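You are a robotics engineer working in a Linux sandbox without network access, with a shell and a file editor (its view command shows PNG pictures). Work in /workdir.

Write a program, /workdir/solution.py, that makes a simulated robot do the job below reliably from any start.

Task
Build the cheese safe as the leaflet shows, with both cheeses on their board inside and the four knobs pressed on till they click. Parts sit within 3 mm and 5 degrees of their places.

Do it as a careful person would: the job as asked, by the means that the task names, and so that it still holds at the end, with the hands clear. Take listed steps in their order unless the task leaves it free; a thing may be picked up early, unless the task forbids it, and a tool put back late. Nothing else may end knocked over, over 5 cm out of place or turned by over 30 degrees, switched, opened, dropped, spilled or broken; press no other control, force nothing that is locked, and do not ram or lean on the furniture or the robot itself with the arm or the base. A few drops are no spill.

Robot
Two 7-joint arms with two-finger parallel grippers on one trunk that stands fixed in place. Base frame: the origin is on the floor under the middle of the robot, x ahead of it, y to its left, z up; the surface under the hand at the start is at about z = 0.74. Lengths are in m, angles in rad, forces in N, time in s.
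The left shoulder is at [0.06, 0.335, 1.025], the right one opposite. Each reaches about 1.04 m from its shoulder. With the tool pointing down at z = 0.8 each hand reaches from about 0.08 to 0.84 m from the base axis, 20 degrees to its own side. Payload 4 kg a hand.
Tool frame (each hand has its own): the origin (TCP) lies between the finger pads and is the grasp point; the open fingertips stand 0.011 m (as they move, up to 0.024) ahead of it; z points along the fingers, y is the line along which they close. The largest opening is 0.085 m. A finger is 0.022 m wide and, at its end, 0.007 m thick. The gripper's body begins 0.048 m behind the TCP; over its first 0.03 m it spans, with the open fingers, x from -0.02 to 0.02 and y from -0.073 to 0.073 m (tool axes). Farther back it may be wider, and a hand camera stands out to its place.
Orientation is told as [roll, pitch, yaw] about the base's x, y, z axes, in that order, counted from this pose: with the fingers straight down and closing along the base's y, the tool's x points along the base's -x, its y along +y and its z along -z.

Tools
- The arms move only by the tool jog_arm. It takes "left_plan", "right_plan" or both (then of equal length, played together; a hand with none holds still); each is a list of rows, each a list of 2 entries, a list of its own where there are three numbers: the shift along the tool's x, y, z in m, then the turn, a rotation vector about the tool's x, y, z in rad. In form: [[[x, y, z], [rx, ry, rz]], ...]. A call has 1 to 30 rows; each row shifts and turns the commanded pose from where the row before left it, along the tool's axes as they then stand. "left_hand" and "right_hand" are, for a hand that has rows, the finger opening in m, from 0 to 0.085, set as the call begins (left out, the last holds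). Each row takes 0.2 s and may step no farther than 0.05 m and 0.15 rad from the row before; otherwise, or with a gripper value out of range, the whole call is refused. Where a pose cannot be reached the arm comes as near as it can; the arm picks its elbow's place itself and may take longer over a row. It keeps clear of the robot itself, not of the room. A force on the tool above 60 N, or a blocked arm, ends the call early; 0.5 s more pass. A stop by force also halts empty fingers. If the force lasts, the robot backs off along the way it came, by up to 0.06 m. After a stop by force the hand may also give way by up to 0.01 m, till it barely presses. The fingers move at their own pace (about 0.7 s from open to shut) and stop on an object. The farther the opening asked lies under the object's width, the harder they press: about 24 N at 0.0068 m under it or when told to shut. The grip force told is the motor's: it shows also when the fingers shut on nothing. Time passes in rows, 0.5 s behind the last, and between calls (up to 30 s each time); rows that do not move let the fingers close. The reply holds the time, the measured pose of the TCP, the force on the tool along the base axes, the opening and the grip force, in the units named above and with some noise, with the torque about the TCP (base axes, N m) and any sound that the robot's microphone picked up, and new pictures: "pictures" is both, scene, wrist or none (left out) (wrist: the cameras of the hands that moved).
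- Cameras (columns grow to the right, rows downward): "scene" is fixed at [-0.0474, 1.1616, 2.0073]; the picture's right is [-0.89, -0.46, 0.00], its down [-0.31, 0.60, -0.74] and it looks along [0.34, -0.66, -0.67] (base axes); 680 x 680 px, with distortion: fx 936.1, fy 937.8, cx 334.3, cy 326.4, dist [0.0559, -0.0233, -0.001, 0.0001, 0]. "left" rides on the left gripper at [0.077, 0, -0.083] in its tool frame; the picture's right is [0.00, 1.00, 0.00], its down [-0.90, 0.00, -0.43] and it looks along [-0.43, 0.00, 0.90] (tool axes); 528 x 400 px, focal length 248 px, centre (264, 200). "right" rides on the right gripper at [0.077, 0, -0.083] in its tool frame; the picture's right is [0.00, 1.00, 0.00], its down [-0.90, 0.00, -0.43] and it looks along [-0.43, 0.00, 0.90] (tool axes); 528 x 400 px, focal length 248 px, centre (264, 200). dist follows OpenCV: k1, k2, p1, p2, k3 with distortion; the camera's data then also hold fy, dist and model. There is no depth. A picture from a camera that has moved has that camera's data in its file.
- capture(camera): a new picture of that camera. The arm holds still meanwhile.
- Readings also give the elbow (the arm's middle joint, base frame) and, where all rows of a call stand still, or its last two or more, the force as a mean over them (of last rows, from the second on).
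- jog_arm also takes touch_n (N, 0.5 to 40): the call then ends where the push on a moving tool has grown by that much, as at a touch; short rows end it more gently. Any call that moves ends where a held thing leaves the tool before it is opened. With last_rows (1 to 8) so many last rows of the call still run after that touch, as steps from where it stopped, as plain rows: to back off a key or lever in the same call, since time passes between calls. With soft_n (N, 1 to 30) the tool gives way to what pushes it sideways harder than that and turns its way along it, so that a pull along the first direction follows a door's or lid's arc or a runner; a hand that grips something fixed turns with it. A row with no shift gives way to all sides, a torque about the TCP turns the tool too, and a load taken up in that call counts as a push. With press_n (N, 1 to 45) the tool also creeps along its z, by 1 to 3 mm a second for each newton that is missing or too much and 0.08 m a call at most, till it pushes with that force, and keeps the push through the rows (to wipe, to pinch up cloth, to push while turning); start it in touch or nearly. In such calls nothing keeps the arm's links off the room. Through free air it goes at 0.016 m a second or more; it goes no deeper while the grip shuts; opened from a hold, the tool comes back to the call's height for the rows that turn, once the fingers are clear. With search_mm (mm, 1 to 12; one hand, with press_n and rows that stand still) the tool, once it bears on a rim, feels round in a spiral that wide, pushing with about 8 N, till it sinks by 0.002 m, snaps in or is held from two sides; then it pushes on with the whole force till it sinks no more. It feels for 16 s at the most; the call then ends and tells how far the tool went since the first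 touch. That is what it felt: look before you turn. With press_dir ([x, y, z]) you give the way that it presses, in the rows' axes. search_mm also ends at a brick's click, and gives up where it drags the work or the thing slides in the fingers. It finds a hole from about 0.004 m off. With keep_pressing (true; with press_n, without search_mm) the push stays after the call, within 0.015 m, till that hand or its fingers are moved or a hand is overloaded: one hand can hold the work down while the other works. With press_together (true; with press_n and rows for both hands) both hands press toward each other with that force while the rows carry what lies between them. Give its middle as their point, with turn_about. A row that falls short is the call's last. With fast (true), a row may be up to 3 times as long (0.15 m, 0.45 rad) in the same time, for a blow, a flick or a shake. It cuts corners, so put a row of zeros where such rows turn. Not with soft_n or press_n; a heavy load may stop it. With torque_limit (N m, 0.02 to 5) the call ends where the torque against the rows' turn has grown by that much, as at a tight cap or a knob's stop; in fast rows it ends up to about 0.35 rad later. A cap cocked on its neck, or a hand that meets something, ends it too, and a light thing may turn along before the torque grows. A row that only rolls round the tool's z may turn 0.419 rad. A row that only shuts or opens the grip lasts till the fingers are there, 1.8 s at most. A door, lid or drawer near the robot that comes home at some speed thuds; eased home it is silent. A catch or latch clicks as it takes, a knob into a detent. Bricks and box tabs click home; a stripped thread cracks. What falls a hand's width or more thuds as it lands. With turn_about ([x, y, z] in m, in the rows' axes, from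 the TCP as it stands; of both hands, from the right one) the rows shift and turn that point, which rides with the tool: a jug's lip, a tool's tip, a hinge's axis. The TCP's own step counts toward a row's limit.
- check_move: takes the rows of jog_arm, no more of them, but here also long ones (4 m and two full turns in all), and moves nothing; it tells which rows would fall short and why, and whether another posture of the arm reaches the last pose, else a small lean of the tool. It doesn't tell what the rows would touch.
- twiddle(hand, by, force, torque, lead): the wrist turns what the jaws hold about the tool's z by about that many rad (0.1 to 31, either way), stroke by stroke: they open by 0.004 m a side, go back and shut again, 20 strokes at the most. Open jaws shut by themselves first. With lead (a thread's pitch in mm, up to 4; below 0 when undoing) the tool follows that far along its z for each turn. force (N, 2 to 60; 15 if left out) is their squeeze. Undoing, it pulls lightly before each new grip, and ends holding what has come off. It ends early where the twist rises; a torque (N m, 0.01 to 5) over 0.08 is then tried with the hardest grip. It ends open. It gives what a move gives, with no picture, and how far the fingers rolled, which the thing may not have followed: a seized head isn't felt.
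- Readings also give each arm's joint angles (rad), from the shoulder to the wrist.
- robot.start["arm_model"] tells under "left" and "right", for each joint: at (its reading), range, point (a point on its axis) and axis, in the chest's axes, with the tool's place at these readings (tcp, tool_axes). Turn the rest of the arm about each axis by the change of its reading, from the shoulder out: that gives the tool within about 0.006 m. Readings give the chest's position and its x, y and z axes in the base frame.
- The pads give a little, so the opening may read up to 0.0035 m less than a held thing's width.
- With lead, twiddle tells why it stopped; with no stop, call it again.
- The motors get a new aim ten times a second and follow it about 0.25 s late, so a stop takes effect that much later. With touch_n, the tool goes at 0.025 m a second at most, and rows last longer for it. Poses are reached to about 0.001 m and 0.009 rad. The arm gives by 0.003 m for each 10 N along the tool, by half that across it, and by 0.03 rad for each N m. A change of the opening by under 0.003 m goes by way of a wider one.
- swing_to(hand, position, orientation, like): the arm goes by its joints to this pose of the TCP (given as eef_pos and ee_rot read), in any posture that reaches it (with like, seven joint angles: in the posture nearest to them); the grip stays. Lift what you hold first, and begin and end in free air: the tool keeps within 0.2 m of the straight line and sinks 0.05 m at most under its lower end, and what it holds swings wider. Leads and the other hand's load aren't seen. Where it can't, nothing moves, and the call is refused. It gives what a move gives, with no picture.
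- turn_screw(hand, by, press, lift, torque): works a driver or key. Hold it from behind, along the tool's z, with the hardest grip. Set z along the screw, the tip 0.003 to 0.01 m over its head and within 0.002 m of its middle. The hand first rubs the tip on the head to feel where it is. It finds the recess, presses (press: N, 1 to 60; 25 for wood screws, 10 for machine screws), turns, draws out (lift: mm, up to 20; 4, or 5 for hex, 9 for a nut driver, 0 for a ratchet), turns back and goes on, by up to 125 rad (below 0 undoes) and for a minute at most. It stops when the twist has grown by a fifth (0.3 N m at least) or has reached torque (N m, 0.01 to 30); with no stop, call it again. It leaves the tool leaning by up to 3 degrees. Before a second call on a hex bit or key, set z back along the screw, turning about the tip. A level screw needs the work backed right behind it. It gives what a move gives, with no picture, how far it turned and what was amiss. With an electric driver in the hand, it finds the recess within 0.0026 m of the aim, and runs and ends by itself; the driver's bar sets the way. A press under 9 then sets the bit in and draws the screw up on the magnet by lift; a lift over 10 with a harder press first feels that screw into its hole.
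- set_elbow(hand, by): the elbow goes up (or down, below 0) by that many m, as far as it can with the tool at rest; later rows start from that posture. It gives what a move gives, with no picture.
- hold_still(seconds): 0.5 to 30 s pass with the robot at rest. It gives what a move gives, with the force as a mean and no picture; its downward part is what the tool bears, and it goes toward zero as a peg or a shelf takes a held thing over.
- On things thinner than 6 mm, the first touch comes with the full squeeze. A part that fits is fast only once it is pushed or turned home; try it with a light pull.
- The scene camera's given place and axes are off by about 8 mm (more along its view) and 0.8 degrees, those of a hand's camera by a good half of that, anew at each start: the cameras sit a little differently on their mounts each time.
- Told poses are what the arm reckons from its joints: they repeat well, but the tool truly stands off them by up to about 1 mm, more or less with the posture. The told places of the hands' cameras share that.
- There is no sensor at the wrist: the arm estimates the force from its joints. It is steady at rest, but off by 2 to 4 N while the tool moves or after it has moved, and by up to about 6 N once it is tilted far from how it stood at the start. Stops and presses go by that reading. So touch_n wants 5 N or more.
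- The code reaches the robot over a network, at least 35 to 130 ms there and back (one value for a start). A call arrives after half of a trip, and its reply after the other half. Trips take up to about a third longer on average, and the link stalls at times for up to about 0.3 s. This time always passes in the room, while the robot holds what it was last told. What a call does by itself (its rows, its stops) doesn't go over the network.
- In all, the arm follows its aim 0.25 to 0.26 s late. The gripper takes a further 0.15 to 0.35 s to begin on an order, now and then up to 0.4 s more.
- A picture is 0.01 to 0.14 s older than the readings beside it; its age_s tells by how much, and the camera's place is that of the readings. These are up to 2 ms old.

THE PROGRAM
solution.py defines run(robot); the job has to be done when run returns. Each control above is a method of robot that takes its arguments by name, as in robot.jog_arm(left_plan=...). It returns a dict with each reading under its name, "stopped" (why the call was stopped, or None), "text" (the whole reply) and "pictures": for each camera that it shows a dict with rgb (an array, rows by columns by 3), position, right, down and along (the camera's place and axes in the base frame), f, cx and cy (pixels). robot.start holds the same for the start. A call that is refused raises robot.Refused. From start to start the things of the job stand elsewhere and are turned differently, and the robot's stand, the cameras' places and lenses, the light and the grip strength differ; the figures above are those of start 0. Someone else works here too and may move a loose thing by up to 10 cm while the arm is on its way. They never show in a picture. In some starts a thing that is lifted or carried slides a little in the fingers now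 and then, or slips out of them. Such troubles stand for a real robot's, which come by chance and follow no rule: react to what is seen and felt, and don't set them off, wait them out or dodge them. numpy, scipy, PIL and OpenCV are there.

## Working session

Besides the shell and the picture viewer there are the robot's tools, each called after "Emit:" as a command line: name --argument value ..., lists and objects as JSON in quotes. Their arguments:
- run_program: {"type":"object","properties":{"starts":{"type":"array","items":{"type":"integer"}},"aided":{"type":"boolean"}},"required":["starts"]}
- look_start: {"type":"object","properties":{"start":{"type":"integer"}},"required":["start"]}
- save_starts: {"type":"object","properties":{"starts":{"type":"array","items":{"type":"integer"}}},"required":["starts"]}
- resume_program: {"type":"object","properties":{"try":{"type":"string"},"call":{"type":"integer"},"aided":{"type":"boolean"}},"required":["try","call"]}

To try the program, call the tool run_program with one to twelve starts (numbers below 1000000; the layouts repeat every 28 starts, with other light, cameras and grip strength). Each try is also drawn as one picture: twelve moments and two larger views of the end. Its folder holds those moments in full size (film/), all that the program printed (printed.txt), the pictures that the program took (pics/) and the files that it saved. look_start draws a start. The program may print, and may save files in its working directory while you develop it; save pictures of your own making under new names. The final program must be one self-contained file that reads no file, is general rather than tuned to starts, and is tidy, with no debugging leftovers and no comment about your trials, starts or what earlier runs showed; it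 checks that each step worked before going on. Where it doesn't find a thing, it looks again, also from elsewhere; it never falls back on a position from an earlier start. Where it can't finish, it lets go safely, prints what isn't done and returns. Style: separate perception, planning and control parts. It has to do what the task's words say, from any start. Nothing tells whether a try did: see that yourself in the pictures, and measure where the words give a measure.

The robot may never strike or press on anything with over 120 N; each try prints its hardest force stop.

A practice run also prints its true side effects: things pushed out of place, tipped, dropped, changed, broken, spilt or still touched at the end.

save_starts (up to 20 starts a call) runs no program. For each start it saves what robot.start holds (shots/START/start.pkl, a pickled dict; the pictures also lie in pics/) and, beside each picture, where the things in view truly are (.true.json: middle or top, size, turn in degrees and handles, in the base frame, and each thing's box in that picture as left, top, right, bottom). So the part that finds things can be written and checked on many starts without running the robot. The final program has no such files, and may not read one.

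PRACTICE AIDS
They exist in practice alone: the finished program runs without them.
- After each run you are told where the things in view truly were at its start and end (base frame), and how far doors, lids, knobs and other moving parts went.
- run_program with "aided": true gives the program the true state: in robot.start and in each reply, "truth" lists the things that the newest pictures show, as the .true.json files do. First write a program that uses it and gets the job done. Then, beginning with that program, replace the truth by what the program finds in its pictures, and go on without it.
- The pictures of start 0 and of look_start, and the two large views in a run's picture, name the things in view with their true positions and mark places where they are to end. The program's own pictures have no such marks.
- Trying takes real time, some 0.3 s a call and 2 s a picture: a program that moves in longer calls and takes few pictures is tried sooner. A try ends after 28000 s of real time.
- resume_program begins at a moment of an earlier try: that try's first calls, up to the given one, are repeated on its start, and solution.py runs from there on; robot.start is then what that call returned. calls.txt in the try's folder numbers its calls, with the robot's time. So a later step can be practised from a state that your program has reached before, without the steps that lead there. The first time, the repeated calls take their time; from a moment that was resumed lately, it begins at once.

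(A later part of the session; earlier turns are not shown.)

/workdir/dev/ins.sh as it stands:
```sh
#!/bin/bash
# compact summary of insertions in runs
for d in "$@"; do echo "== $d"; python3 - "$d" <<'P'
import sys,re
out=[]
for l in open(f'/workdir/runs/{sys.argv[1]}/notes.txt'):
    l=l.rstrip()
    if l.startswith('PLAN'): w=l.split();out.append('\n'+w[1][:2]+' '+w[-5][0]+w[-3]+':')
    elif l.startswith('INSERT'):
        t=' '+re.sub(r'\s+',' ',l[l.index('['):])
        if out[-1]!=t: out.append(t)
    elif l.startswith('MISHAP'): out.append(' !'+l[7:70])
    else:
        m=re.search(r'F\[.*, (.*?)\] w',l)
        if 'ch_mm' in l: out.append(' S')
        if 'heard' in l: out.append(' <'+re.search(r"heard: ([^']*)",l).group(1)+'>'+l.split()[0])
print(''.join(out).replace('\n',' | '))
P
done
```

Emit:
run_program --starts '[57,71,74,75,80]' --aided true

```text
start 57: the program ran to its end; ended at 681 s after 257 calls; force stops 0; side effects: none; picture: runs/018_start57/film.png
truly, at the start (base frame, m): cheese safe base middle [0.692, -0.174, 0.757], turned 10.0 degrees; corner post middle [0.575, 0.221, 0.811], turned -90.0 degrees; corner post middle [0.575, 0.171, 0.811], turned -90.0 degrees; corner post middle [0.575, 0.121, 0.811], turned -90.0 degrees; corner post middle [0.574, 0.071, 0.811], turned -90.0 degrees; short gauze panel middle [0.694, -0.398, 0.792], turned -98.0 degrees; short gauze panel middle [0.734, -0.404, 0.792], turned -98.0 degrees; long gauze panel middle [0.774, -0.41, 0.792], turned -98.0 degrees; long gauze panel middle [0.813, -0.415, 0.792], turned -98.0 degrees; cheese board middle [0.509, -0.167, 0.758], turned 95.0 degrees; small goat cheese middle [0.722, -0.646, 0.755], turned 20.0 degrees;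 small goat cheese middle [0.505, -0.384, 0.755], turned -161.0 degrees; cheese safe roof middle [0.698, 0.089, 0.761], turned -89.0 degrees; wooden knob middle [0.578, -0.049, 0.753], turned 71.0 degrees; wooden knob middle [0.813, 0.046, 0.753], turned -4.0 degrees; wooden knob middle [0.497, 0.102, 0.753], turned 6.0 degrees
truly, at the end (base frame, m): cheese safe base middle [0.625, -0.191, 0.757], turned 10.0 degrees; corner post middle [0.537, -0.149, 0.817], turned -80.0 degrees; corner post middle [0.556, -0.26, 0.816], turned 10.0 degrees; short gauze panel middle [0.546, -0.204, 0.813], turned -80.0 degrees; long gauze panel middle [0.634, -0.245, 0.813], turned 10.0 degrees; cheese board middle [0.624, -0.192, 0.787], turned 10.0 degrees; cheese safe roof middle [0.625, -0.191, 0.88], turned -170.0 degrees; wooden knob middle [0.556, -0.26, 0.882], turned -24.0 degrees; wooden knob middle [0.537, -0.149, 0.882], turned 5.0 degrees; wooden knob middle [0.713, -0.232, 0.882], turned -28.0 degrees; wooden knob middle [0.694, -0.122, 0.882], turned -130.0 degrees
257 the cheese safe is built
257 calls 257 real 528 cpu 56

start 71: the program ran to its end; ended at 414 s after 143 calls; force stops 0; side effects: none; picture: runs/018_start71/film.png
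truly, at the start (base frame, m): cheese safe base middle [0.54, -0.134, 0.757], turned 179.0 degrees; corner post middle [0.539, 0.235, 0.811], turned -104.0 degrees; corner post middle [0.528, 0.187, 0.811], turned -104.0 degrees; corner post middle [0.516, 0.138, 0.811], turned -104.0 degrees; corner post middle [0.504, 0.09, 0.811], turned -104.0 degrees; short gauze panel middle [0.704, -0.302, 0.792], turned -88.0 degrees; short gauze panel middle [0.744, -0.301, 0.792], turned -88.0 degrees; long gauze panel middle [0.784, -0.299, 0.792], turned -88.0 degrees; long gauze panel middle [0.824, -0.298, 0.792], turned -88.0 degrees; cheese board middle [0.764, -0.109, 0.758], turned 93.0 degrees; small goat cheese middle [0.565, -0.519, 0.755], turned -94.0 degrees; small goat cheese middle [0.564, -0.33, 0.755], turned -118.0 degrees; cheese safe roof middle [0.691, 0.111, 0.761], turned -107.0 degrees; wooden knob middle [0.865, 0.219, 0.753], turned 35.0 degrees; wooden knob middle [0.573, 0.36, 0.753], turned 81.0 degrees; wooden knob middle [0.562, 0.405, 0.753], turned 151.0 degrees
truly, at the end (base frame, m): cheese safe base middle [0.54, -0.134, 0.757], turned 179.0 degrees; corner post middle [0.538, 0.234, 0.811], turned -103.0 degrees; corner post middle [0.623, 0.228, 0.751], turned -39.0 degrees; corner post middle [0.622, -0.079, 0.816], turned 179.0 degrees; corner post middle [0.619, -0.191, 0.816], turned 89.0 degrees; short gauze panel middle [0.704, -0.302, 0.792], turned -88.0 degrees; short gauze panel middle [0.744, -0.301, 0.792], turned -88.0 degrees; long gauze panel middle [0.784, -0.299, 0.792], turned -88.0 degrees; long gauze panel middle [0.824, -0.298, 0.792], turned -88.0 degrees; cheese board middle [0.54, -0.134, 0.787], turned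 179.0 degrees; small goat cheese middle [0.506, -0.133, 0.793], turned -80.0 degrees; small goat cheese middle [0.573, -0.135, 0.793], turned -120.0 degrees; cheese safe roof middle [0.691, 0.111, 0.761], turned -107.0 degrees; wooden knob middle [0.865, 0.219, 0.753], turned 35.0 degrees; wooden knob middle [0.573, 0.36, 0.753], turned 81.0 degrees; wooden knob middle [0.562, 0.405, 0.753], turned 151.0 degrees
101 the post isn't to be made out in the hand; trying again
111 the post doesn't go in; trying again
120 the post doesn't go in; trying again
123 the right arm was stopped on its way; trying again
126 the right arm was stopped on its way; trying again
129 the post isn't to be made out in the hand; trying again
133 the post had to be set down; trying again
142 the post is lost; trying again
142 the post is lost
143 not in place: post, post, short panel, short panel, long panel, long panel, roof, knob, knob, knob, knob
143 calls 143 real 326 cpu 30

start 74: the program ran to its end; ended at 759 s after 261 calls; force stops 0; side effects: none; picture: runs/018_start74/film.png
truly, at the start (base frame, m): cheese safe base middle [0.677, -0.068, 0.757], turned -88.0 degrees; corner post middle [0.52, 0.288, 0.811], turned -79.0 degrees; corner post middle [0.529, 0.239, 0.811], turned -79.0 degrees; corner post middle [0.539, 0.19, 0.811], turned -79.0 degrees; corner post middle [0.548, 0.141, 0.811], turned -79.0 degrees; short gauze panel middle [0.625, -0.283, 0.792], turned -95.0 degrees; short gauze panel middle [0.665, -0.286, 0.792], turned -95.0 degrees; long gauze panel middle [0.705, -0.289, 0.792], turned -95.0 degrees; long gauze panel middle [0.745, -0.293, 0.792], turned -95.0 degrees; cheese board middle [0.498, -0.229, 0.758], turned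 -33.0 degrees; small goat cheese middle [0.623, -0.456, 0.755], turned 47.0 degrees; small goat cheese middle [0.834, -0.409, 0.755], turned 145.0 degrees; cheese safe roof middle [0.756, 0.148, 0.761], turned 174.0 degrees; wooden knob middle [0.578, 0.463, 0.753], turned 2.0 degrees; wooden knob middle [0.612, 0.324, 0.753], turned 10.0 degrees; wooden knob middle [0.705, 0.266, 0.753], turned 32.0 degrees
truly, at the end (base frame, m): cheese safe base middle [0.677, -0.068, 0.757], turned -88.0 degrees; corner post middle [0.731, 0.014, 0.816], turned -178.0 degrees; short gauze panel middle [0.675, 0.011, 0.813], turned 2.0 degrees; long gauze panel middle [0.733, -0.067, 0.813], turned -88.0 degrees; cheese board middle [0.679, -0.069, 0.787], turned -88.0 degrees; cheese safe roof middle [0.677, -0.069, 0.88], turned 92.0 degrees; wooden knob middle [0.731, 0.014, 0.882], turned -26.0 degrees; wooden knob middle [0.736, -0.146, 0.882], turned -34.0 degrees; wooden knob middle [0.619, 0.009, 0.882], turned 19.0 degrees; wooden knob middle [0.624, -0.15, 0.882], turned 178.0 degrees
211 looking closer at the knob
261 the cheese safe is built
261 calls 261 real 558 cpu 51

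start 75: the program ran to its end; ended at 997 s after 351 calls; force stops 0; side effects: cs knob1 on the floor; cs panel3 on the floor; picture: runs/018_start75/film.png
truly, at the start (base frame, m): cheese safe base middle [0.561, -0.161, 0.757], turned -78.0 degrees; corner post middle [0.506, 0.17, 0.811], turned -84.0 degrees; corner post middle [0.511, 0.121, 0.811], turned -84.0 degrees; corner post middle [0.517, 0.071, 0.811], turned -84.0 degrees; corner post middle [0.522, 0.021, 0.811], turned -84.0 degrees; short gauze panel middle [0.705, -0.371, 0.792], turned -90.0 degrees; short gauze panel middle [0.745, -0.371, 0.792], turned -90.0 degrees; long gauze panel middle [0.785, -0.371, 0.792], turned -90.0 degrees; long gauze panel middle [0.825, -0.37, 0.792], turned -90.0 degrees; cheese board middle [0.727, -0.556, 0.758], turned 71.0 degrees; small goat cheese middle [0.893, -0.439, 0.755], turned -25.0 degrees; small goat cheese middle [0.603, -0.551, 0.755], turned -111.0 degrees; cheese safe roof middle [0.74, 0.11, 0.761], turned 112.0 degrees; wooden knob middle [0.64, 0.374, 0.753], turned -168.0 degrees; wooden knob middle [0.758, 0.321, 0.753], turned -28.0 degrees; wooden knob middle [0.588, 0.296, 0.753], turned 173.0 degrees
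truly, at the end (base frame, m): cheese safe base middle [0.562, -0.16, 0.757], turned -78.0 degrees; corner post middle [0.696, -0.222, 0.804], turned 123.0 degrees; corner post middle [0.6, -0.071, 0.817], turned -168.0 degrees; corner post middle [0.49, -0.094, 0.816], turned -78.0 degrees; corner post middle [0.606, -0.299, 0.804], turned 31.0 degrees; short gauze panel middle [0.546, -0.082, 0.813], turned 12.0 degrees; long gauze panel middle [0.642, -0.149, 0.779], turned 161.0 degrees; long gauze panel middle [-0.517, -0.494, 0.044], turned -154.0 degrees; cheese board middle [0.562, -0.16, 0.787], turned 102.0 degrees; small goat cheese middle [0.566, -0.192, 0.793], turned -9.0 degrees; cheese safe roof middle [0.603, -0.203, 0.874], turned 132.0 degrees; wooden knob middle [0.64, 0.374, 0.753], turned -168.0 degrees; wooden knob middle [0.304, -0.058, 0.011], turned 75.0 degrees; wooden knob middle [0.615, -0.299, 0.87], turned 127.0 degrees; wooden knob middle [0.699, -0.225, 0.869], turned -36.0 degrees
53 the panel rack isn't where it was; trying again
167 the long panel caught on a post; trying again
177 looking closer at the long panel
218 looking closer at the roof
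259 the knob didn't click; trying again
271 the base isn't where it was; trying again
296 the knob didn't click; trying again
320 the base isn't where it was; trying again
324 the base isn't where it was; trying again
328 the base isn't where it was; trying again
332 the base isn't where it was; trying again
336 the right arm was stopped on its way; trying again
339 the right arm was stopped on its way; trying again
343 the knob had to be set down; trying again
350 the knob is lost; trying again
350 the knob is lost
351 not in place: knob, knob, knob
351 calls 351 real 775 cpu 101

start 80: the program ran to its end; ended at 845 s after 301 calls; force stops 0; side effects: none; picture: runs/018_start80/film.png
truly, at the start (base frame, m): cheese safe base middle [0.748, -0.147, 0.757], turned -170.0 degrees; corner post middle [0.558, 0.106, 0.811], turned -108.0 degrees; corner post middle [0.543, 0.058, 0.811], turned -108.0 degrees; corner post middle [0.528, 0.011, 0.811], turned -108.0 degrees; corner post middle [0.513, -0.037, 0.811], turned -108.0 degrees; short gauze panel middle [0.628, -0.361, 0.792], turned -115.0 degrees; short gauze panel middle [0.665, -0.378, 0.792], turned -115.0 degrees; long gauze panel middle [0.701, -0.395, 0.792], turned -115.0 degrees; long gauze panel middle [0.737, -0.413, 0.792], turned -115.0 degrees; cheese board middle [0.551, -0.164, 0.758], turned -70.0 degrees; small goat cheese middle [0.529, -0.424, 0.755], turned -52.0 degrees; small goat cheese middle [0.729, -0.595, 0.755], turned 171.0 degrees; cheese safe roof middle [0.736, 0.121, 0.761], turned 97.0 degrees; wooden knob middle [0.927, 0.076, 0.753], turned -50.0 degrees; wooden knob middle [0.789, 0.297, 0.753], turned -97.0 degrees; wooden knob middle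 [0.748, 0.305, 0.753], turned 89.0 degrees
truly, at the end (base frame, m): cheese safe base middle [0.624, -0.18, 0.757], turned -169.0 degrees; corner post middle [0.535, -0.14, 0.817], turned -79.0 degrees; corner post middle [0.556, -0.25, 0.816], turned 10.0 degrees; short gauze panel middle [0.546, -0.196, 0.813], turned -79.0 degrees; long gauze panel middle [0.635, -0.236, 0.813], turned -169.0 degrees; cheese board middle [0.624, -0.182, 0.787], turned 11.0 degrees; cheese safe roof middle [0.625, -0.18, 0.88], turned 11.0 degrees; wooden knob middle [0.536, -0.14, 0.882], turned -25.0 degrees; wooden knob middle [0.556, -0.25, 0.882], turned -177.0 degrees; wooden knob middle [0.693, -0.111, 0.882], turned 55.0 degrees; wooden knob middle [0.713, -0.221, 0.882], turned 26.0 degrees
214 the knob doesn't go in; trying again
222 looking closer at the knob
244 looking closer at the knob
269 looking closer at the knob
291 looking closer at the knob
301 the cheese safe is built
301 calls 301 real 568 cpu 55
```

```bash
cd /workdir; dev/ins.sh 018_start{57,71,74,75,80}; grep -v "fit " runs/018_start71/notes.txt | cut -c1-170 | sed -n '19,175p'
```

```text
== 018_start57
 | bo r0: [-0.4 0.1 0.8] | ch r0: [0.3 0.2 0.1] | ch r5: [ 0.5 -0. 0.4] | po r0: [ 1. -0.5 0.9] | po r0: [0.6 0.4 0.6] | po r-5: [ 0.6 -0.2 0. ] | po l0: [ 0.2 -0.1 -0.2] | sh r0: [ 0.4 -0.2 0.1] | sh r0: [0.2 0.4 0.5] | lo r0: [-1.9 0. 0.6] | lo r0: [ 0.1 -0. 0.5] | ro r10: [ 0.4 -0.7 1.7] | kn r0: <snap>210 [ 0.7 -0.1 3.2] | kn r0: <snap>224 [1. 0.7 3.3] | kn r0: <snap>237 [0.9 0.4 2.9] | kn l15: <snap>253 [ 0.8 -0.4 1. ] !the cheese safe is built
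== 018_start71
 | bo r5: [-0.1 -0.3 0.9] | ch r0: [0.1 0.1 1. ] | ch r0: [-0.2 0. 0.9] | po r0: [ 0.4 0.5 -0.7] | po r0: [ 1.2 -0.6 1. ] | po r5: !the post isn't to be made out in the hand; trying again S !the post doesn't go in; trying again S !the post doesn't go in; trying again !the right arm was stopped on its way; trying again !the right arm was stopped on its way; trying again !the post isn't to be made out in the hand; trying again <thud>132 !the post had to be set down; trying again !the post is lost; trying again !the post is lost !not in place: post, post, short panel, short panel, long panel,
== 018_start74
 | bo r0: [ 1. -0.3 0.7] | ch r0: [0.2 0.4 0.8] | ch r15: [-0.1 0.3 0.2] | po r0: [ 0.5 -0.7 1.2] | po l10: [-0. -0.3 0.3] | po r-5: [-0.5 -0.5 0.3] | po l0: [0. 0.2 0.6] | sh r0: [-0.5 0.2 1.1] | sh r-10: [ 0. -0.1 1.2] | lo r-25: [0.1 0.5 0.6] | lo r0: [ 0.6 0.6 -0.2] | ro l10: [-0.1 -0.4 1.6] | kn l25: <snap>209 [ 0.5 -0.4 2.3] !looking closer at the knob | kn l10: <snap>231 [0.9 0.1 1.4] | kn l10: <snap>243 [ 0.1 -0.1 1.3] | kn l0: <snap>257 [ 0.8 -0.8 1.8] !the cheese safe is built
== 018_start75
 | bo r0: [0.8 0.4 0.4] | ch r0: [ 0.3 -0.7 0.5] !the panel rack isn't where it was; trying again <thud>55 | ch r25: [0.1 0.5 0.2] | po r0: [-0.3 -0.6 0.7] | po r0: [ 0.3 -0.4 0. ] | po r0: [-0.1 -0.6 0.3] | po r0: [-0.2 -0.3 -0.1] | sh r0: [ 0.8 -0.1 1. ] | sh r0: [0.7 0.8 0.9] | lo r0: !the long panel caught on a post; trying again S [ 4.2 -4.6 33.9] !looking closer at the long panel | lo r0: [-0.4 -0.7 0.6] | ro l5: [ 0.6 -0.8 3.9] !looking closer at the roof | kn r5: <snap>240 [1.7 0.9 1.9] | kn l0: <snap>257 [ 2. -0.3 1.5] <pop>258 !the knob didn't click; trying again | kn r0: !the base isn't where it was; trying again <snap>278 [0.2 0.2 2.9] | kn l10: <pop>293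 <snap>294 [-0.6 -2. 1.4] <pop>295 !the knob didn't click; trying again | kn r0: <pop, snap>309 [ 0.5 -0.8 3.4] | kn r0: <snap, pop>318 !the base isn't where it was; trying again <thud>323 !the base isn't where it was; trying again <thud>327 !the base isn't where it was; trying again !the base isn't where it was; trying again !the right arm was stopped on its way; trying again !the right arm was stopped on its way; trying again !the knob had to be set down; trying again !the knob is lost; trying again !the knob is lost !not in place: knob, knob, knob
== 018_start80
 | bo r5: [0.5 0.3 0.8] | ch r0: [ 0.3 -0.2 0.6] | ch r0: [ 0.3 -0.5 0.8] | po r0: [ 0.3 -0.7 0.2] | po r0: [ 0.5 -0. 0.1] | po r0: [-0.4 -0.1 0.1] | po r0: [ 0.1 0.3 -0.3] | sh r0: [0.2 0.9 1. ] | sh r0: [0.8 1. 0.6] | lo r0: [ 1.6 0.1 -1.3] | lo r0: [ 1.2 -0.3 0.7] | ro l15: [ 0.2 -0.4 1.7] | kn l30: !the knob doesn't go in; trying again <snap>220 [ 1.9 -2.4 1.2] !looking closer at the knob | kn l15: <snap>242 [ 0.1 -0.5 1.7] !looking closer at the knob | kn l15: <snap>267 [ 1. -0.9 1.6] !looking closer at the knob | kn l35: <snap>289 [0.8 0.4 1. ] !looking closer at the knob !the cheese safe is built
PLAN board right pitch 5 cost 0.05h22
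19 jog r t114 r22 p[0.7622, -0.1104, 1.0204] F[1.1, 0.5, -0.9] w0.0384 g0.1 q3 0.37 _hand=0.038  
20 jog r t122 r6 p[0.7623, -0.1107, 0.8252] F[0.5, 0.7, 0.7] w0.0384 g0.1 q3 0.39 uch_n=12 wrist  
21 jog r t124 r1 p[0.762, -0.1097, 0.8052] F[0.3, 0.6, -0.8] w0.0384 g0.1 q3 0.38   
22 jog r t126 r2 p[0.7619, -0.1098, 0.7756] F[1.5, -0.7, -0.1] w0.0384 g0.0 q3 0.38 uch_n=10 wrist  
23 jog r t128 r6 p[0.762, -0.1098, 0.7758] F[0.5, 0.2, 0.4] w0.012 g24.9 q3 0.38 _hand=0  
     TRUE [2. 0. 0.] tilt 0
24 jog r t130 r6 p[0.7622, -0.1097, 0.8007] F[0.9, 0.6, -1.3] w0.012 g24.5 q3 0.38   
     TRUE [ 1.  0. -0.] tilt 0
25 jog r t133 r14 p[0.5385, -0.1352, 0.8251] F[0.7, 0.9, -1.2] w0.012 g25.0 q3 0.01   
     TRUE [1. 1. 0.] tilt 0
26 jog r t134 r2 p[0.5387, -0.1352, 0.8246] F[0.5, 0.5, -1.4] w0.012 g25.1 q3 0.01 uch_n=12 wrist  
     TRUE [ 1.  0. -0.] tilt 0
27 jog r t136 r4 p[0.5404, -0.1361, 0.8117] F[0.6, 0.5, 0.9] w0.012 g24.9 q3 0.00 wrist  
     TRUE [ 1.  1. -0.] tilt 0
28 jog r t137 r3 p[0.5399, -0.1363, 0.8049] F[-0.3, 0.5, 0.6] w0.012 g25.1 q3 0.00 uch_n=7 stopped in row 2 (right hand): TOUCH 
     TRUE [1. 0. 0.] tilt 0
INSERT board off [-0.1 -0.3  0.9]
29 jog r t139 r5 p[0.54, -0.1363, 0.805] F[0.2, 0.8, 0.5] w0.038 g0.0 q3 0.00 _hand=0.038  
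30 jog r t141 r4 p[0.5398, -0.1366, 0.863] F[0.1, 1.4, 0.7] w0.038 g0.0 q3 0.00 wrist  
PLAN cheese right pitch 0 cost 0.11h14
31 jog r t148 r16 p[0.5634, -0.3303, 0.9245] F[0.2, 0.2, 0.6] w0.0673 g0.0 q3 0.44 _hand=0.0665  
32 jog r t153 r4 p[0.5631, -0.3302, 0.8154] F[1.1, 0.3, 0.6] w0.0673 g0.1 q3 0.39 uch_n=12 wrist  
33 jog r t154 r1 p[0.5632, -0.3302, 0.7957] F[0.4, 0.2, -0.7] w0.0673 g0.0 q3 0.38   
34 jog r t156 r2 p[0.5629, -0.3308, 0.7645] F[0.6, -0.2, 1.0] w0.0673 g0.1 q3 0.35 uch_n=10 wrist  
35 jog r t158 r4 p[0.5629, -0.3308, 0.7646] F[1.2, 0.6, 1.3] w0.0441 g1.2 q3 0.35 _hand=0.043  
     TRUE [ 1.  0. -1.] tilt 0
36 jog r t160 r4 p[0.5629, -0.3308, 0.7646] F[1.4, 0.5, 1.2] w0.0441 g2.1 q3 0.35 _hand=0.0427  
     TRUE [ 1.  0. -1.] tilt 0
37 jog r t161 r4 p[0.5632, -0.3306, 0.7646] F[0.9, 1.2, 0.3] w0.0441 g2.2 q3 0.35 _hand=0.0424  
     TRUE [ 1. -1. -1.] tilt 0
38 jog r t162 r4 p[0.5632, -0.3306, 0.7646] F[0.9, 1.2, 0.2] w0.0441 g1.8 q3 0.35 _hand=0.0421  
     TRUE [ 1. -1. -1.] tilt 0
39 jog r t164 r4 p[0.5632, -0.3306, 0.7647] F[1.2, 1.0, 0.5] w0.0441 g4.2 q3 0.35 _hand=0.0418  
     TRUE [ 1. -1. -1.] tilt 0
40 jog r t166 r6 p[0.5636, -0.3305, 0.7894] F[0.5, 0.5, -1.2] w0.0441 g4.6 q3 0.37   
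     TRUE [ 0. -0. -1.] tilt 0
41 jog r t169 r9 p[0.5735, -0.1346, 0.8163] F[0.8, 0.0, 0.2] w0.0441 g4.0 q3 0.41   
     TRUE [ 1. -1. -1.] tilt 0
42 jog r t170 r2 p[0.5736, -0.1348, 0.8165] F[1.1, -0.3, -0.3] w0.0441 g4.2 q3 0.41 uch_n=12 wrist  
     TRUE [ 0.  0. -1.] tilt 0
43 jog r t171 r4 p[0.5735, -0.1351, 0.8041] F[1.1, 1.3, 0.6] w0.0441 g3.9 q3 0.40 wrist  
     TRUE [ 1. -0. -0.] tilt 0
44 jog r t172 r2 p[0.5727, -0.1349, 0.8044] F[0.0, 0.2, 0.1] w0.0441 g4.1 q3 0.40   
     TRUE [ 0.  0. -1.] tilt 0
45 jog r t173 r2 p[0.5727, -0.1348, 0.8028] F[0.6, 1.7, 1.7] w0.0441 g4.1 q3 0.40 uch_n=6  
     TRUE [ 0.  0. -1.] tilt 0
INSERT cheese off [0.1 0.1 1. ]
46 jog r t175 r5 p[0.5727, -0.1348, 0.8028] F[-0.1, 1.4, 1.6] w0.0663 g0.1 q3 0.40 _hand=0.0665  
47 jog r t177 r5 p[0.573, -0.1342, 0.8644] F[0.7, 1.3, -0.2] w0.0663 g0.0 q3 0.45 wrist  
PLAN cheese right pitch 0 cost 0.09h14
48 jog r t180 r7 p[0.5731, -0.1355, 0.9895] F[0.6, 0.7, 0.1] w0.0663 g0.0 q3 0.47   
49 swi r t184 r0 p[0.564, -0.5185, 0.9897] F[-0.5, 0.4, 0.2] w0.0663 g0.0 q3 0.01   
50 jog r t184 r1 p[0.5642, -0.518, 0.9898] F[0.0, 0.8, 0.5] w0.0663 g0.1 q3 0.01 _hand=0.0665  
51 jog r t192 r6 p[0.5643, -0.5178, 0.8164] F[0.2, 0.6, 0.1] w0.0663 g0.0 q3 0.01 uch_n=12 wrist  
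52 jog r t193 r1 p[0.5655, -0.5194, 0.7966] F[0.5, 0.2, 1.0] w0.0663 g0.2 q3 0.01   
53 jog r t195 r2 p[0.5652, -0.5189, 0.7651] F[0.6, 0.3, 1.4] w0.0663 g0.0 q3 0.01 uch_n=10 wrist  
54 jog r t197 r4 p[0.5652, -0.5189, 0.7651] F[1.0, 0.1, 1.6] w0.0441 g1.5 q3 0.01 _hand=0.043  
     TRUE [-0.  0. -0.] tilt 0
55 jog r t198 r4 p[0.5652, -0.5189, 0.7651] F[1.0, 0.0, 1.6] w0.0441 g0.7 q3 0.01 _hand=0.0427  
56 jog r t200 r4 p[0.5652, -0.5189, 0.7652] F[0.6, -0.2, 1.7] w0.0441 g4.3 q3 0.01 _hand=0.0424  
     TRUE [-0.  0. -0.] tilt 0
57 jog r t202 r6 p[0.5657, -0.5191, 0.7899] F[0.1, 0.5, -0.9] w0.0441 g3.7 q3 0.01   
     TRUE [ 0. -0. -1.] tilt 0
58 jog r t206 r16 p[0.5051, -0.1334, 0.8167] F[0.4, 0.7, -0.3] w0.0441 g3.3 q3 -0.01   
     TRUE [-0. -0. -1.] tilt 0
59 jog r t207 r2 p[0.5053, -0.1337, 0.8171] F[0.4, 0.2, -0.1] w0.0441 g3.6 q3 -0.01 uch_n=12 wrist  
     TRUE [ 1.  0. -0.] tilt 0
60 jog r t208 r4 p[0.5052, -0.1338, 0.805] F[0.1, -0.6, 0.3] w0.0441 g4.3 q3 -0.01 wrist  
     TRUE [-0.  0. -0.] tilt 0
61 jog r t209 r2 p[0.5059, -0.1334, 0.805] F[0.4, -0.9, 0.8] w0.0441 g4.1 q3 -0.01   
     TRUE [ 0. -0. -0.] tilt 1
62 jog r t210 r2 p[0.506, -0.1336, 0.8032] F[0.8, 0.8, 0.8] w0.0441 g3.7 q3 -0.01 uch_n=6  
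     TRUE [-0. -1. -0.] tilt 0
INSERT cheese off [-0.2  0.   0.9]
63 jog r t213 r5 p[0.506, -0.1337, 0.8032] F[0.5, 0.0, 0.1] w0.0663 g0.0 q3 -0.01 _hand=0.0665  
64 jog r t214 r5 p[0.5064, -0.1333, 0.8642] F[1.2, 0.3, 0.0] w0.0663 g0.0 q3 -0.02 wrist  
PLAN post right pitch 0 cost 0.00h78
65 jog r t218 r14 p[0.5143, 0.1374, 0.9251] F[-0.2, -0.2, 0.3] w0.0365 g0.1 q3 -0.31 _hand=0.036  
66 jog r t219 r2 p[0.5145, 0.1372, 0.9245] F[0.3, -0.2, -0.4] w0.0365 g0.1 q3 -0.31 uch_n=12 wrist  
67 jog r t220 r1 p[0.5157, 0.1369, 0.9048] F[0.0, 0.8, 1.5] w0.0365 g0.0 q3 -0.30   
68 jog r t223 r3 p[0.5158, 0.1373, 0.8404] F[-0.3, 0.4, 1.9] w0.0365 g0.1 q3 -0.29 uch_n=10 wrist  
69 jog r t226 r6 p[0.5159, 0.1374, 0.8409] F[-0.1, 0.7, 1.0] w0.0224 g25.2 q3 -0.29 _hand=0  
     TRUE [ 1. -0.  1.] tilt 0
70 jog r t227 r6 p[0.5156, 0.1377, 0.8652] F[1.3, 0.1, -0.7] w0.0224 g24.8 q3 -0.29   
     TRUE [0. 0. 1.] tilt 0
71 jog r t231 r15 p[0.6209, -0.0808, 0.9566] F[0.7, 0.3, 0.2] w0.022 g24.2 q3 -0.06   
     TRUE [1. 0. 2.] tilt 0
72 jog r t235 r4 p[0.6204, -0.0803, 0.8762] F[2.0, 0.5, 0.9] w0.022 g25.3 q3 -0.06 uch_n=12 wrist  
     TRUE [0. 1. 2.] tilt 0
73 jog r t236 r3 p[0.6214, -0.0801, 0.8678] F[0.4, -0.6, 0.9] w0.022 g25.1 q3 -0.06 wrist  
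     TRUE [1. 0. 2.] tilt 1
74 jog r t238 r3 p[0.6211, -0.0798, 0.8472] F[0.9, 0.3, 0.8] w0.022 g25.3 q3 -0.06 uch_n=7 stopped in row 3 (right hand): TOUCH 
     TRUE [1. 0. 2.] tilt 1
INSERT post off [ 0.4  0.5 -0.7]
75 jog r t240 r5 p[0.6211, -0.0798, 0.8472] F[0.6, 0.7, 0.0] w0.0365 g0.2 q3 -0.06 _hand=0.036  
76 jog r t242 r6 p[0.6209, -0.0799, 0.9373] F[-0.5, 0.5, 0.2] w0.0365 g0.1 q3 -0.06 wrist  
PLAN post right pitch 0 cost 0.04h78
77 jog r t246 r13 p[0.5036, 0.0892, 0.937] F[0.6, -0.1, 0.9] w0.0365 g0.0 q3 -0.35 _hand=0.036  
78 jog r t247 r2 p[0.5038, 0.0886, 0.9239] F[0.2, 0.0, 1.2] w0.0365 g0.0 q3 -0.35 uch_n=12 wrist  
79 jog r t248 r1 p[0.5039, 0.0899, 0.9043] F[-0.6, 0.3, 0.6] w0.0365 g0.1 q3 -0.34   
80 jog r t251 r3 p[0.5036, 0.0892, 0.8397] F[0.3, 0.3, 0.7] w0.0365 g0.0 q3 -0.33 uch_n=10 wrist  
81 jog r t254 r6 p[0.5036, 0.0893, 0.8398] F[0.7, 1.1, 1.1] w0.022 g24.9 q3 -0.33 _hand=0  
     TRUE [ 1.  0. -1.] tilt 0
82 jog r t256 r6 p[0.5035, 0.0896, 0.8647] F[1.5, -0.6, -0.2] w0.022 g25.2 q3 -0.33   
     TRUE [1. 0. 0.] tilt 0
83 jog r t261 r26 p[0.6183, -0.1916, 0.9164] F[0.4, 1.1, 0.8] w0.022 g24.5 q3 0.36   
     TRUE [0. 0. 0.] tilt 0
84 jog r t264 r3 p[0.6182, -0.1913, 0.8763] F[1.6, 1.1, 0.4] w0.022 g24.5 q3 0.35 uch_n=12 wrist  
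     TRUE [ 1. -0. -0.] tilt 0
85 jog r t265 r4 p[0.618, -0.1906, 0.8636] F[0.7, 0.6, 0.4] w0.022 g25.3 q3 0.34 wrist  
     TRUE [ 1. -0.  0.] tilt 1
86 jog r t266 r2 p[0.6181, -0.1907, 0.8637] F[0.3, 0.6, -0.1] w0.022 g24.6 q3 0.34   
     TRUE [1. 0. 0.] tilt 1
87 jog r t268 r2 p[0.6173, -0.1914, 0.8626] F[0.3, 0.8, -1.1] w0.022 g24.9 q3 0.34   
     TRUE [-0.  0.  0.] tilt 0
88 jog r t268 r2 p[0.6174, -0.1914, 0.8638] F[0.1, 0.6, 0.2] w0.022 g24.5 q3 0.34   
     TRUE [-0.  0.  0.] tilt 0
89 jog r t270 r3 p[0.6182, -0.1911, 0.845] F[1.3, -0.4, 0.2] w0.022 g25.0 q3 0.34 uch_n=7 stopped in row 2 (right hand): TOUCH 
     TRUE [-0. -1. -0.] tilt 0
INSERT post off [ 1.2 -0.6  1. ]
90 jog r t272 r5 p[0.6182, -0.1911, 0.845] F[1.1, 0.1, -0.2] w0.0365 g0.1 q3 0.34 _hand=0.036  
91 jog r t274 r6 p[0.6192, -0.192, 0.9385] F[0.2, -0.7, -0.2] w0.0365 g0.1 q3 0.36 wrist  
PLAN post right pitch 5 cost 0.03h78
92 jog r t276 r3 p[0.6187, -0.192, 0.9897] F[0.9, 0.2, -0.7] w0.0365 g0.1 q3 0.37   
93 swi r t283 r0 p[0.5264, 0.1853, 0.99] F[1.8, 0.5, -0.8] w0.0365 g0.1 q3 -0.02   
94 jog r t284 r1 p[0.5267, 0.1851, 0.99] F[2.4, 0.5, -0.4] w0.0365 g0.2 q3 -0.02 _hand=0.036  
95 jog r t287 r3 p[0.5265, 0.1847, 0.9237] F[-0.1, 0.2, 1.1] w0.0365 g0.0 q3 -0.03 uch_n=12 wrist  
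96 jog r t288 r1 p[0.5265, 0.1842, 0.9034] F[0.5, 0.6, -0.2] w0.0365 g0.0 q3 -0.02   
97 jog r t292 r3 p[0.5268, 0.1844, 0.839] F[0.2, 0.8, -0.2] w0.0365 g0.1 q3 -0.03 uch_n=10 wrist  
98 jog r t294 r6 p[0.5267, 0.1845, 0.8394] F[1.0, 1.2, 0.8] w0.022 g24.6 q3 -0.03 _hand=0  
     TRUE [ 2.  0. -1.] tilt 0
99 jog r t296 r6 p[0.527, 0.1844, 0.8642] F[0.0, 0.8, -1.3] w0.022 g24.3 q3 -0.03   
     TRUE [-1.  0. 20.] tilt 1
100 jog r t299 r12 p[0.4613, -0.0772, 0.8765] F[0.6, 2.7, 1.5] w0.022 g24.6 q3 -0.13   
     TRUE [ 7.  1. 19.] tilt 19
101 jog r t300 r2 p[0.4613, -0.0771, 0.8764] F[0.1, 2.2, 2.7] w0.022 g24.7 q3 -0.13 uch_n=12 wrist  
     TRUE [ 7.  1. 19.] tilt 19
MISHAP the post isn't to be made out in the hand; trying again
102 jog r t301 r2 p[0.4611, -0.0775, 0.8803] F[0.8, 1.1, -1.0] w0.022 g24.7 q3 -0.13   
     TRUE [ 7. -0. 19.] tilt 18
103 jog r t302 r3 p[0.4611, -0.0775, 0.8802] F[0.9, 1.7, -0.1] w0.022 g25.0 q3 -0.13   
     TRUE [ 7. -0. 20.] tilt 18
104 jog r t303 r2 p[0.4611, -0.077, 0.8763] F[0.3, 0.9, 2.1] w0.022 g24.6 q3 -0.13 uch_n=12 wrist  
     TRUE [ 7.  1. 19.] tilt 19
105 jog r t305 r4 p[0.462, -0.0769, 0.8782] F[0.9, 0.8, 4.5] w0.022 g24.8 q3 -0.03 wrist  
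     TRUE [12.  0. 17.] tilt 16
106 jog r t306 r3 p[0.4613, -0.0725, 0.88] F[0.0, -0.6, 0.0] w0.022 g24.5 q3 0.03   
     TRUE [11. -0. 17.] tilt 6
107 jog r t307 r2 p[0.4609, -0.0711, 0.8816] F[1.6, -0.1, 0.0] w0.022 g24.6 q3 0.04   
     TRUE [12.  0. 16.] tilt 4
108 jog r t308 r2 p[0.4624, -0.0699, 0.8832] F[0.9, -1.6, 1.2] w0.022 g25.1 q3 0.04   
     TRUE [11. -0. 17.] tilt 3
109 jog r t310 r3 p[0.4622, -0.0701, 0.8785] F[-0.4, -0.2, 0.8] w0.022 g24.7 q3 0.04 uch_n=7 stopped in row 1 (right hand): TOUCH 
     TRUE [12.  0. 18.] tilt 3
110 jog r t327 r10 p[0.463, -0.0711, 0.876] F[-0.5, 1.3, 7.1] w0.022 g25.2 q3 0.03 ess_n=12 ch_mm=4  ['the right tool went since the first touch: [0.0006, -0.0008, -0.002
     TRUE [12.  0. 15.] tilt 5
```

```bash
cd /workdir; grep -n "" runs/018_start75/notes.txt | awk -F: '{ $1=""; print }' | cut -c1-190 | awk '/^ 4[6-9] |^ 5[0-9] /{p=1} /^ 61 /{p=0} p' | head -70
```

```text
 46 jog r t194 r7 p[0.5692, -0.1929, 0.9902] F[0.9, -0.1, -0.9] w0.0664 g0.1 q3 -0.49   
 47 swi r t202 r0 p[0.7055, -0.3709, 0.991] F[0.5, -1.0, -0.2] w0.0664 g0.1 q3 0.04   
 48 jog r t204 r1 p[0.7055, -0.371, 0.9909] F[0.2, 0.1, 0.2] w0.0223 g0.1 q3 0.04 _hand=0.022  
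 49 jog r t209 r4 p[0.7055, -0.3708, 0.8852] F[1.2, 0.1, 0.0] w0.0223 g0.2 q3 0.01 uch_n=12 wrist  
      fit panel rack+4 0.63/495 d[ 0.4 -0.5  0.1] r[ 0. -0. -1.]
      fit panel rack+4 0.63/495 d[ 0.4 -0.5  0.1] r[ 0. -0. -1.]
      fit short panel+0 0.74/95 d[-0.  -0.2 -0. ] r[ 1. -1.  5.]
      fit short panel+0 0.74/95 d[ 0.3 -0.3 -0. ] r[ 0. -4.  5.]
 50 jog r t210 r1 p[0.7051, -0.3712, 0.8666] F[-0.7, -0.2, -0.4] w0.0223 g0.1 q3 0.01   
 51 jog r t212 r2 p[0.7049, -0.3716, 0.8301] F[0.7, -0.2, 0.9] w0.0223 g0.1 q3 0.01 uch_n=10 wrist  
      fit panel rack+4 0.48/313 d[-0.2  0.3 -0.2] r[ 1.  0. -1.]
      fit panel rack+4 0.48/313 d[-0.2  0.3 -0.2] r[ 1.  1. -1.]
      fit short panel+0 0.60/78 d[ 0.1 -0.2  0.1] r[-2.  3. -3.]
      fit short panel+0 0.63/78 d[-1.3 -0.4 -0.6] r[-5. 14. -1.]
 52 jog r t215 r6 p[0.7047, -0.3717, 0.8312] F[-0.2, 0.3, 0.7] w0.0055 g41.7 q3 0.01 _hand=0  
      TRUE [  70. -187.   66.] tilt 0
 53 jog r t217 r10 p[0.6634, -0.3707, 0.8324] F[6.0, 0.3, 1.7] w0.0061 g41.9 q3 0.01 wrist  
      TRUE [-178.   93.   27.] tilt 0
      fit panel rack+4 0.30/332 d[-1.  2. -0.] r[-0.  1.  0.]
      fit panel rack+4 0.38/386 d[ 0.1  6.5 -0.1] r[0. 2. 9.]
 MISHAP the panel rack isn't where it was; trying again
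 54 jog r t220 r9 p[0.6603, -0.3705, 0.9911] F[-0.8, 0.0, -0.3] w0.0055 g42.0 q3 0.04   
      TRUE [-178.   89.  188.] tilt 0
 55 jog r t224 r15 p[0.661, -0.3703, 0.9911] F[-0.5, -1.9, -0.6] w0.0853 g0.1 q3 -0.30 _hand=0.085  ['heard  thud']
 56 jog r t225 r2 p[0.661, -0.3703, 0.9914] F[0.3, -0.4, -0.7] w0.0853 g0.0 q3 -0.30 uch_n=12 wrist  
 57 jog r t229 r16 p[0.7313, -0.4299, 0.9908] F[-0.4, 0.1, -0.5] w0.0853 g0.1 q3 -0.53 _hand=0.085  
 58 jog r t230 r2 p[0.7313, -0.4297, 0.9909] F[-0.9, -0.2, -0.4] w0.0853 g0.0 q3 -0.53 uch_n=12 wrist  
 59 swi r t242 r0 p[0.7318, -0.3115, 0.9915] F[-0.4, 0.5, 0.1] w0.0853 g0.1 q3 -0.01   
 60 jog r t242 r1 p[0.7318, -0.3116, 0.9913] F[0.5, 0.1, -0.3] w0.0853 g0.0 q3 -0.01 _hand=0.085  
```

View /workdir/runs/018_start75/film.png

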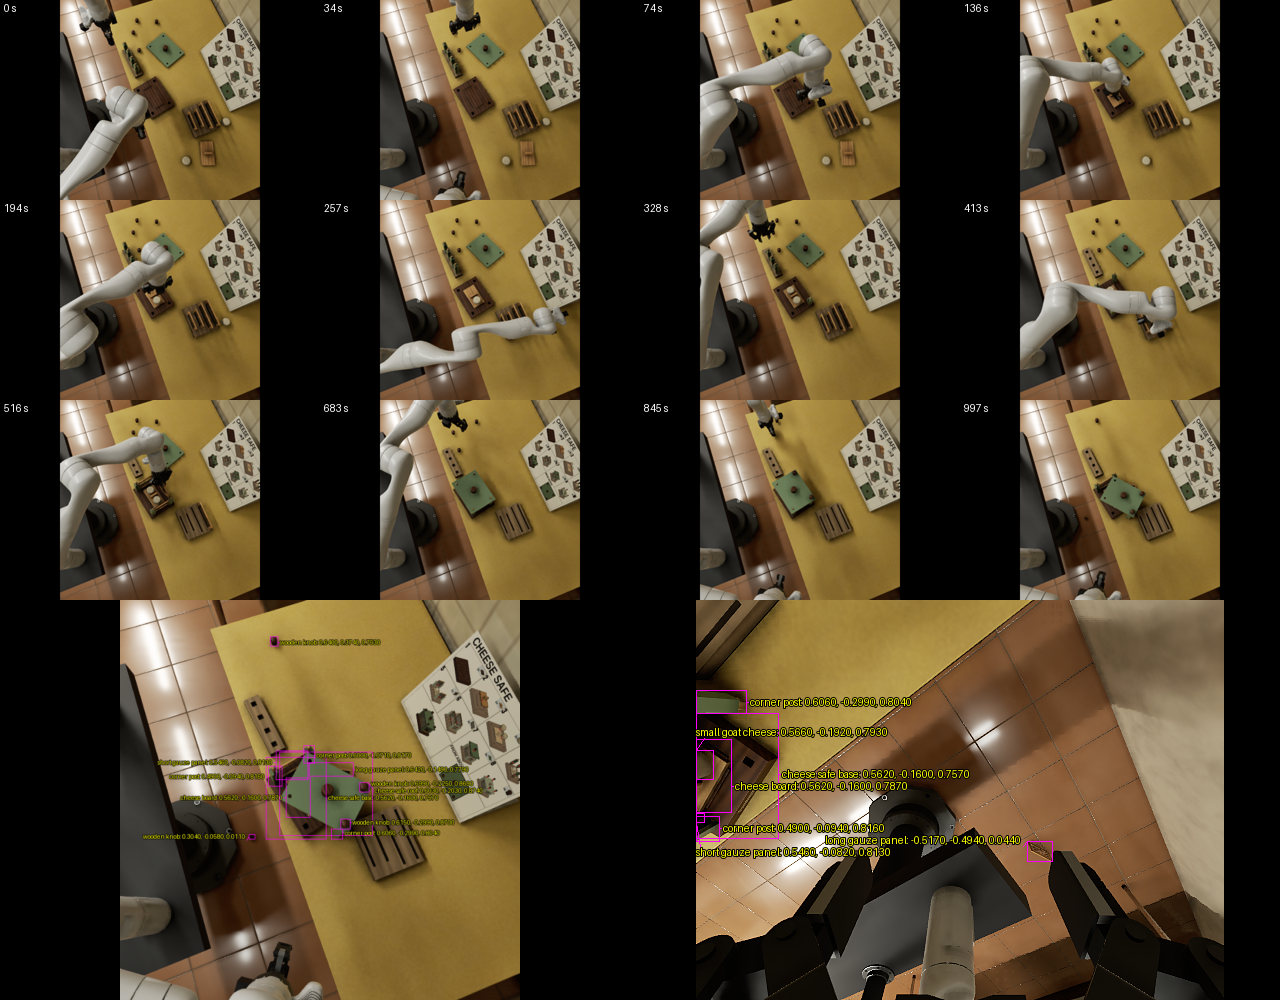

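```bash
cd /workdir; cut -c1-200 runs/018_start75/notes.txt | awk '/^PLAN long/{p=1} /^186 /{p=0} p' | head -120
```

```text
PLAN long panel right pitch 0 cost 0.05h68
155 jog r t477 r16 p[0.7436, -0.3943, 0.9303] F[0.3, -0.9, -0.5] w0.022 g0.1 q3 0.56 _hand=0.022  
156 jog r t480 r3 p[0.7433, -0.3932, 0.8858] F[0.6, 0.3, 0.0] w0.022 g0.0 q3 0.55 uch_n=12 wrist  
     fit panel rack+2 0.55/261 d[-1.3 -0.2  0.4] r[-3.  0.  6.]
     fit panel rack+2 0.55/259 d[-1.5 -0.1  0.5] r[-1. -0. 10.]
     fit long panel+0 0.72/102 d[ 0.9 -0.2 -0.3] r[-1.  1.  4.]
     fit long panel+0 0.72/100 d[ 2.2 -0.5  0.2] r[ -4. -11.   4.]
157 jog r t481 r1 p[0.7431, -0.3942, 0.8657] F[-0.3, 0.2, -0.5] w0.022 g0.1 q3 0.58   
158 jog r t483 r2 p[0.743, -0.3934, 0.83] F[-0.4, 0.0, -0.5] w0.022 g0.0 q3 0.57 uch_n=10 wrist  
     fit panel rack+2 0.50/203 d[-0.3 -0.3  0.9] r[-8. -0. -3.]
     fit panel rack+2 0.50/203 d[-0.4 -0.3  0.9] r[-7.  0. -2.]
     fit long panel+0 0.69/63 d[ 0.   0.5 -0.1] r[ 4.  0. -2.]
     fit long panel+0 0.67/65 d[ 2.7  0.1 -0.7] r[ -1. -25.  -2.]
159 jog r t485 r6 p[0.743, -0.3936, 0.8303] F[-0.3, -0.4, -0.9] w0.0055 g41.6 q3 0.57 _hand=0  
     TRUE [0. 0. 0.] tilt 0
160 jog r t487 r6 p[0.7429, -0.3936, 0.8556] F[-0.9, 1.2, -0.3] w0.0055 g41.2 q3 0.57   
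     TRUE [0. 0. 1.] tilt 0
161 jog r t494 r30 p[0.6123, -0.126, 0.9707] F[0.1, -0.2, -0.5] w0.0055 g41.5 q3 -0.01   
     TRUE [2. 0. 8.] tilt 6
162 jog r t495 r2 p[0.6123, -0.1262, 0.9705] F[0.3, -0.6, -0.3] w0.0055 g41.1 q3 -0.01 uch_n=12 wrist  
     TRUE [3. 0. 8.] tilt 6
     fit long panel+0 0.74/60 d[2.4 0.  0.3] r[-1. -1. -0.]
     fit long panel+0 0.83/62 d[ 2.6  0.1 -1.8] r[-1. 54. -1.]
     fit base+9 0.74/843 d[ 0.6 -0.   0. ] r[ 0. -0.  1.]
     fit base+9 0.74/843 d[ 0.6 -0.   0. ] r[ 0. -0.  1.]
     fit post+0 0.00/4 d[0. 0. 0.] r[0. 0. 0.]
     fit post+0 0.79/98 d[-0.   0.2  0.1] r[-1.  1. -5.]
163 jog r t497 r5 p[0.6144, -0.1292, 0.9507] F[0.8, -2.8, 7.4] w0.0055 g41.5 q3 -0.02 wrist  
     TRUE [9. 0. 9.] tilt 16
     fit long panel+0 0.43/62 d[ 1.6  0.1 -0. ] r[-1.  4. -2.]
     fit long panel+0 0.68/69 d[ 1.1  0.1 -3.7] r[  3. 165.  -1.]
     fit base+9 0.52/810 d[ 0.  -0.2 -0.1] r[0. 1. 0.]
     fit base+9 0.52/810 d[ 0.  -0.2 -0.1] r[0. 1. 0.]
     fit post+0 0.00/0 d[0. 0. 0.] r[-0.  0.  0.]
     fit post+0 0.57/95 d[-1.1  0.4 -0.1] r[10. -6.  6.]
164 jog r t498 r2 p[0.6136, -0.1274, 0.9487] F[0.6, -2.4, 7.0] w0.0055 g41.4 q3 0.04   
     TRUE [14.  0. 10.] tilt 16
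165 jog r t499 r2 p[0.6132, -0.1262, 0.9493] F[0.3, -2.5, 7.5] w0.0055 g41.6 q3 0.05   
     TRUE [16. -0. 10.] tilt 16
166 jog r t500 r2 p[0.6137, -0.1265, 0.9483] F[0.2, -2.4, 7.7] w0.0055 g41.6 q3 0.05   
     TRUE [17. -1. 10.] tilt 16
167 jog r t502 r2 p[0.6134, -0.1293, 0.9359] F[0.8, -4.6, 8.4] w0.0055 g41.8 q3 0.06 uch_n=7 wrist  
     TRUE [23. -0.  9.] tilt 25
     fit long panel+0 0.29/68 d[ 0.2 -0.3 -0. ] r[ 8.  1. -2.]
     fit long panel+0 0.56/60 d[ 3.8  0.1 -6.1] r[ -1. 264.  -0.]
MISHAP the long panel caught on a post; trying again
168 jog r t504 r7 p[0.6114, -0.1238, 0.9722] F[0.1, -0.9, -1.1] w0.0055 g41.3 q3 0.05   
     TRUE [23.  0.  9.] tilt 25
169 jog r t505 r5 p[0.6132, -0.1282, 0.9767] F[0.3, 0.5, -1.7] w0.0055 g41.6 q3 0.14   
     TRUE [22.  0.  9.] tilt 10
170 jog r t506 r2 p[0.6131, -0.1282, 0.9767] F[0.0, 0.8, -1.1] w0.0055 g41.9 q3 0.14 uch_n=12 wrist  
     TRUE [22.  0.  9.] tilt 10
     fit long panel+0 0.58/59 d[-0.2 -0.4 -0. ] r[-1.  1.  1.]
     fit long panel+0 0.63/60 d[ 0.3 -0.5 -1.7] r[ 1. 39.  3.]
     fit base+9 0.64/708 d[ 0.3  0.4 -0.2] r[-1. -0.  0.]
     fit base+9 0.64/708 d[ 0.3  0.4 -0.2] r[-1. -0.  0.]
     fit post+0 0.90/60 d[-0.1 -1.8 -0. ] r[  5.  -1. -30.]
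     fit post+0 0.79/61 d[-0.1 -0.   0.1] r[  2.   0. -12.]
171 jog r t508 r5 p[0.6135, -0.1287, 0.9524] F[-0.5, -1.2, 2.6] w0.0055 g41.6 q3 0.13 wrist  
     TRUE [22. -1.  9.] tilt 11
     fit long panel+0 0.57/59 d[-0.2  0.2 -0.1] r[-1.  1. -0.]
     fit long panel+0 0.67/61 d[-3.2  0.1 -0. ] r[  3. 201.   2.]
     fit base+9 0.67/738 d[ 0.2 -0.3 -0.1] r[1. 0. 1.]
     fit base+9 0.67/738 d[ 0.2 -0.3 -0.1] r[1. 0. 1.]
     fit post+0 0.68/33 d[ 0.1  0.6 -0.1] r[-4.  1.  8.]
     fit post+0 0.74/70 d[-0.  -0.2  0.3] r[ 2. -2. -7.]
172 jog r t510 r2 p[0.6144, -0.1291, 0.9433] F[0.6, -1.1, 7.1] w0.0055 g41.2 q3 0.16 uch_n=7 wrist  
     TRUE [28. -0.  8.] tilt 18
     fit long panel+0 0.45/60 d[-0.1 -0.3 -0. ] r[-1.  1. -0.]
     fit long panel+0 0.53/63 d[ 2.  -0.7 -2.8] r[ 10. 209.  -1.]
173 jog r t513 r5 p[0.6176, -0.1359, 0.9054] F[0.3, -3.8, 2.4] w0.0061 g41.3 q3 0.16 uch_n=7 stopped in row 2 (right hand): TOUCH 
     TRUE [41. -1. -2.] tilt 44
174 jog r t516 r10 p[0.619, -0.1442, 0.8926] F[1.0, -1.5, -0.6] w0.0061 g41.3 q3 0.10 ess_n=12 ch_mm=4 stopped in row 10 (right hand): it sank and bears again, or is held from two sides ['the right to
     TRUE [41. -0. -2.] tilt 50
175 jog r t517 r3 p[0.6192, -0.1442, 0.8927] F[-0.5, -1.4, 0.8] w0.0061 g42.0 q3 0.10 uch_n=10 stopped in row 1 (right hand): TOUCH 
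     TRUE [41. -0. -2.] tilt 50
INSERT long panel off [ 4.2 -4.6 33.9]
176 jog r t519 r5 p[0.6188, -0.1431, 0.8929] F[0.4, 0.1, -0.3] w0.022 g0.1 q3 0.10 _hand=0.022  
177 jog r t521 r3 p[0.6183, -0.1431, 0.9154] F[0.0, -0.4, -1.0] w0.022 g0.1 q3 0.10 wrist  
     fit base+10 0.55/854 d[ 0.2 -0.4 -0.2] r[-1.  1.  7.]
     fit base+10 0.56/856 d[ 0.2 -0.4 -0.2] r[-1.  1.  8.]
     fit long panel+0 0.52/40 d[-0.  -0.2 -0. ] r[ 1.  0. -7.]
     fit long panel+0 0.58/88 d[-0.7 -6.7 -1.1] r[-1. -1. -8.]
MISHAP looking closer at the long panel
178 jog r t522 r4 p[0.6182, -0.1427, 0.9904] F[-0.3, -0.5, -2.2] w0.022 g0.1 q3 0.09   
179 jog r t528 r19 p[0.5562, -0.1449, 0.9903] F[0.2, -0.3, -0.8] w0.0853 g0.0 q3 0.39 _hand=0.085  
180 jog r t528 r2 p[0.5564, -0.1449, 0.9901] F[-0.4, -0.6, -0.4] w0.0853 g0.0 q3 0.39 uch_n=12 wrist  
181 swi r t534 r0 p[0.6282, -0.2059, 0.9911] F[-0.8, -0.7, -1.6] w0.0853 g0.0 q3 -0.01   
182 jog r t535 r1 p[0.6281, -0.2058, 0.9912] F[-0.3, -0.6, -1.6] w0.0853 g0.1 q3 -0.01 _hand=0.085  
183 jog r t536 r2 p[0.6281, -0.2058, 0.9912] F[-0.4, -0.5, -0.9] w0.0853 g0.1 q3 -0.01 uch_n=12 wrist  
184 jog r t543 r29 p[0.6283, -0.0871, 0.9909] F[-0.4, -1.1, -1.3] w0.0853 g0.0 q3 0.72 _hand=0.085  
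185 jog r t544 r2 p[0.6283, -0.0873, 0.9909] F[-0.4, -0.9, -1.2] w0.0853 g0.1 q3 0.72 uch_n=12 wrist  
     fit base+10 0.50/2908 d[-0.6 -0.   0. ] r[ 0. -1. -2.]
     fit base+10 0.50/2910 d[-0.6  0.  -0. ] r[ 0. -1. -3.]
     fit long panel+0 0.60/378 d[ 0.1  1.7 -0. ] r[-7.  0. 27.]
     fit long panel+0 0.56/275 d[ 1.3  2.3 -1.5] r[-0. -6. 27.]
PLAN long panel right pitch 0 cost 0.38h68
```

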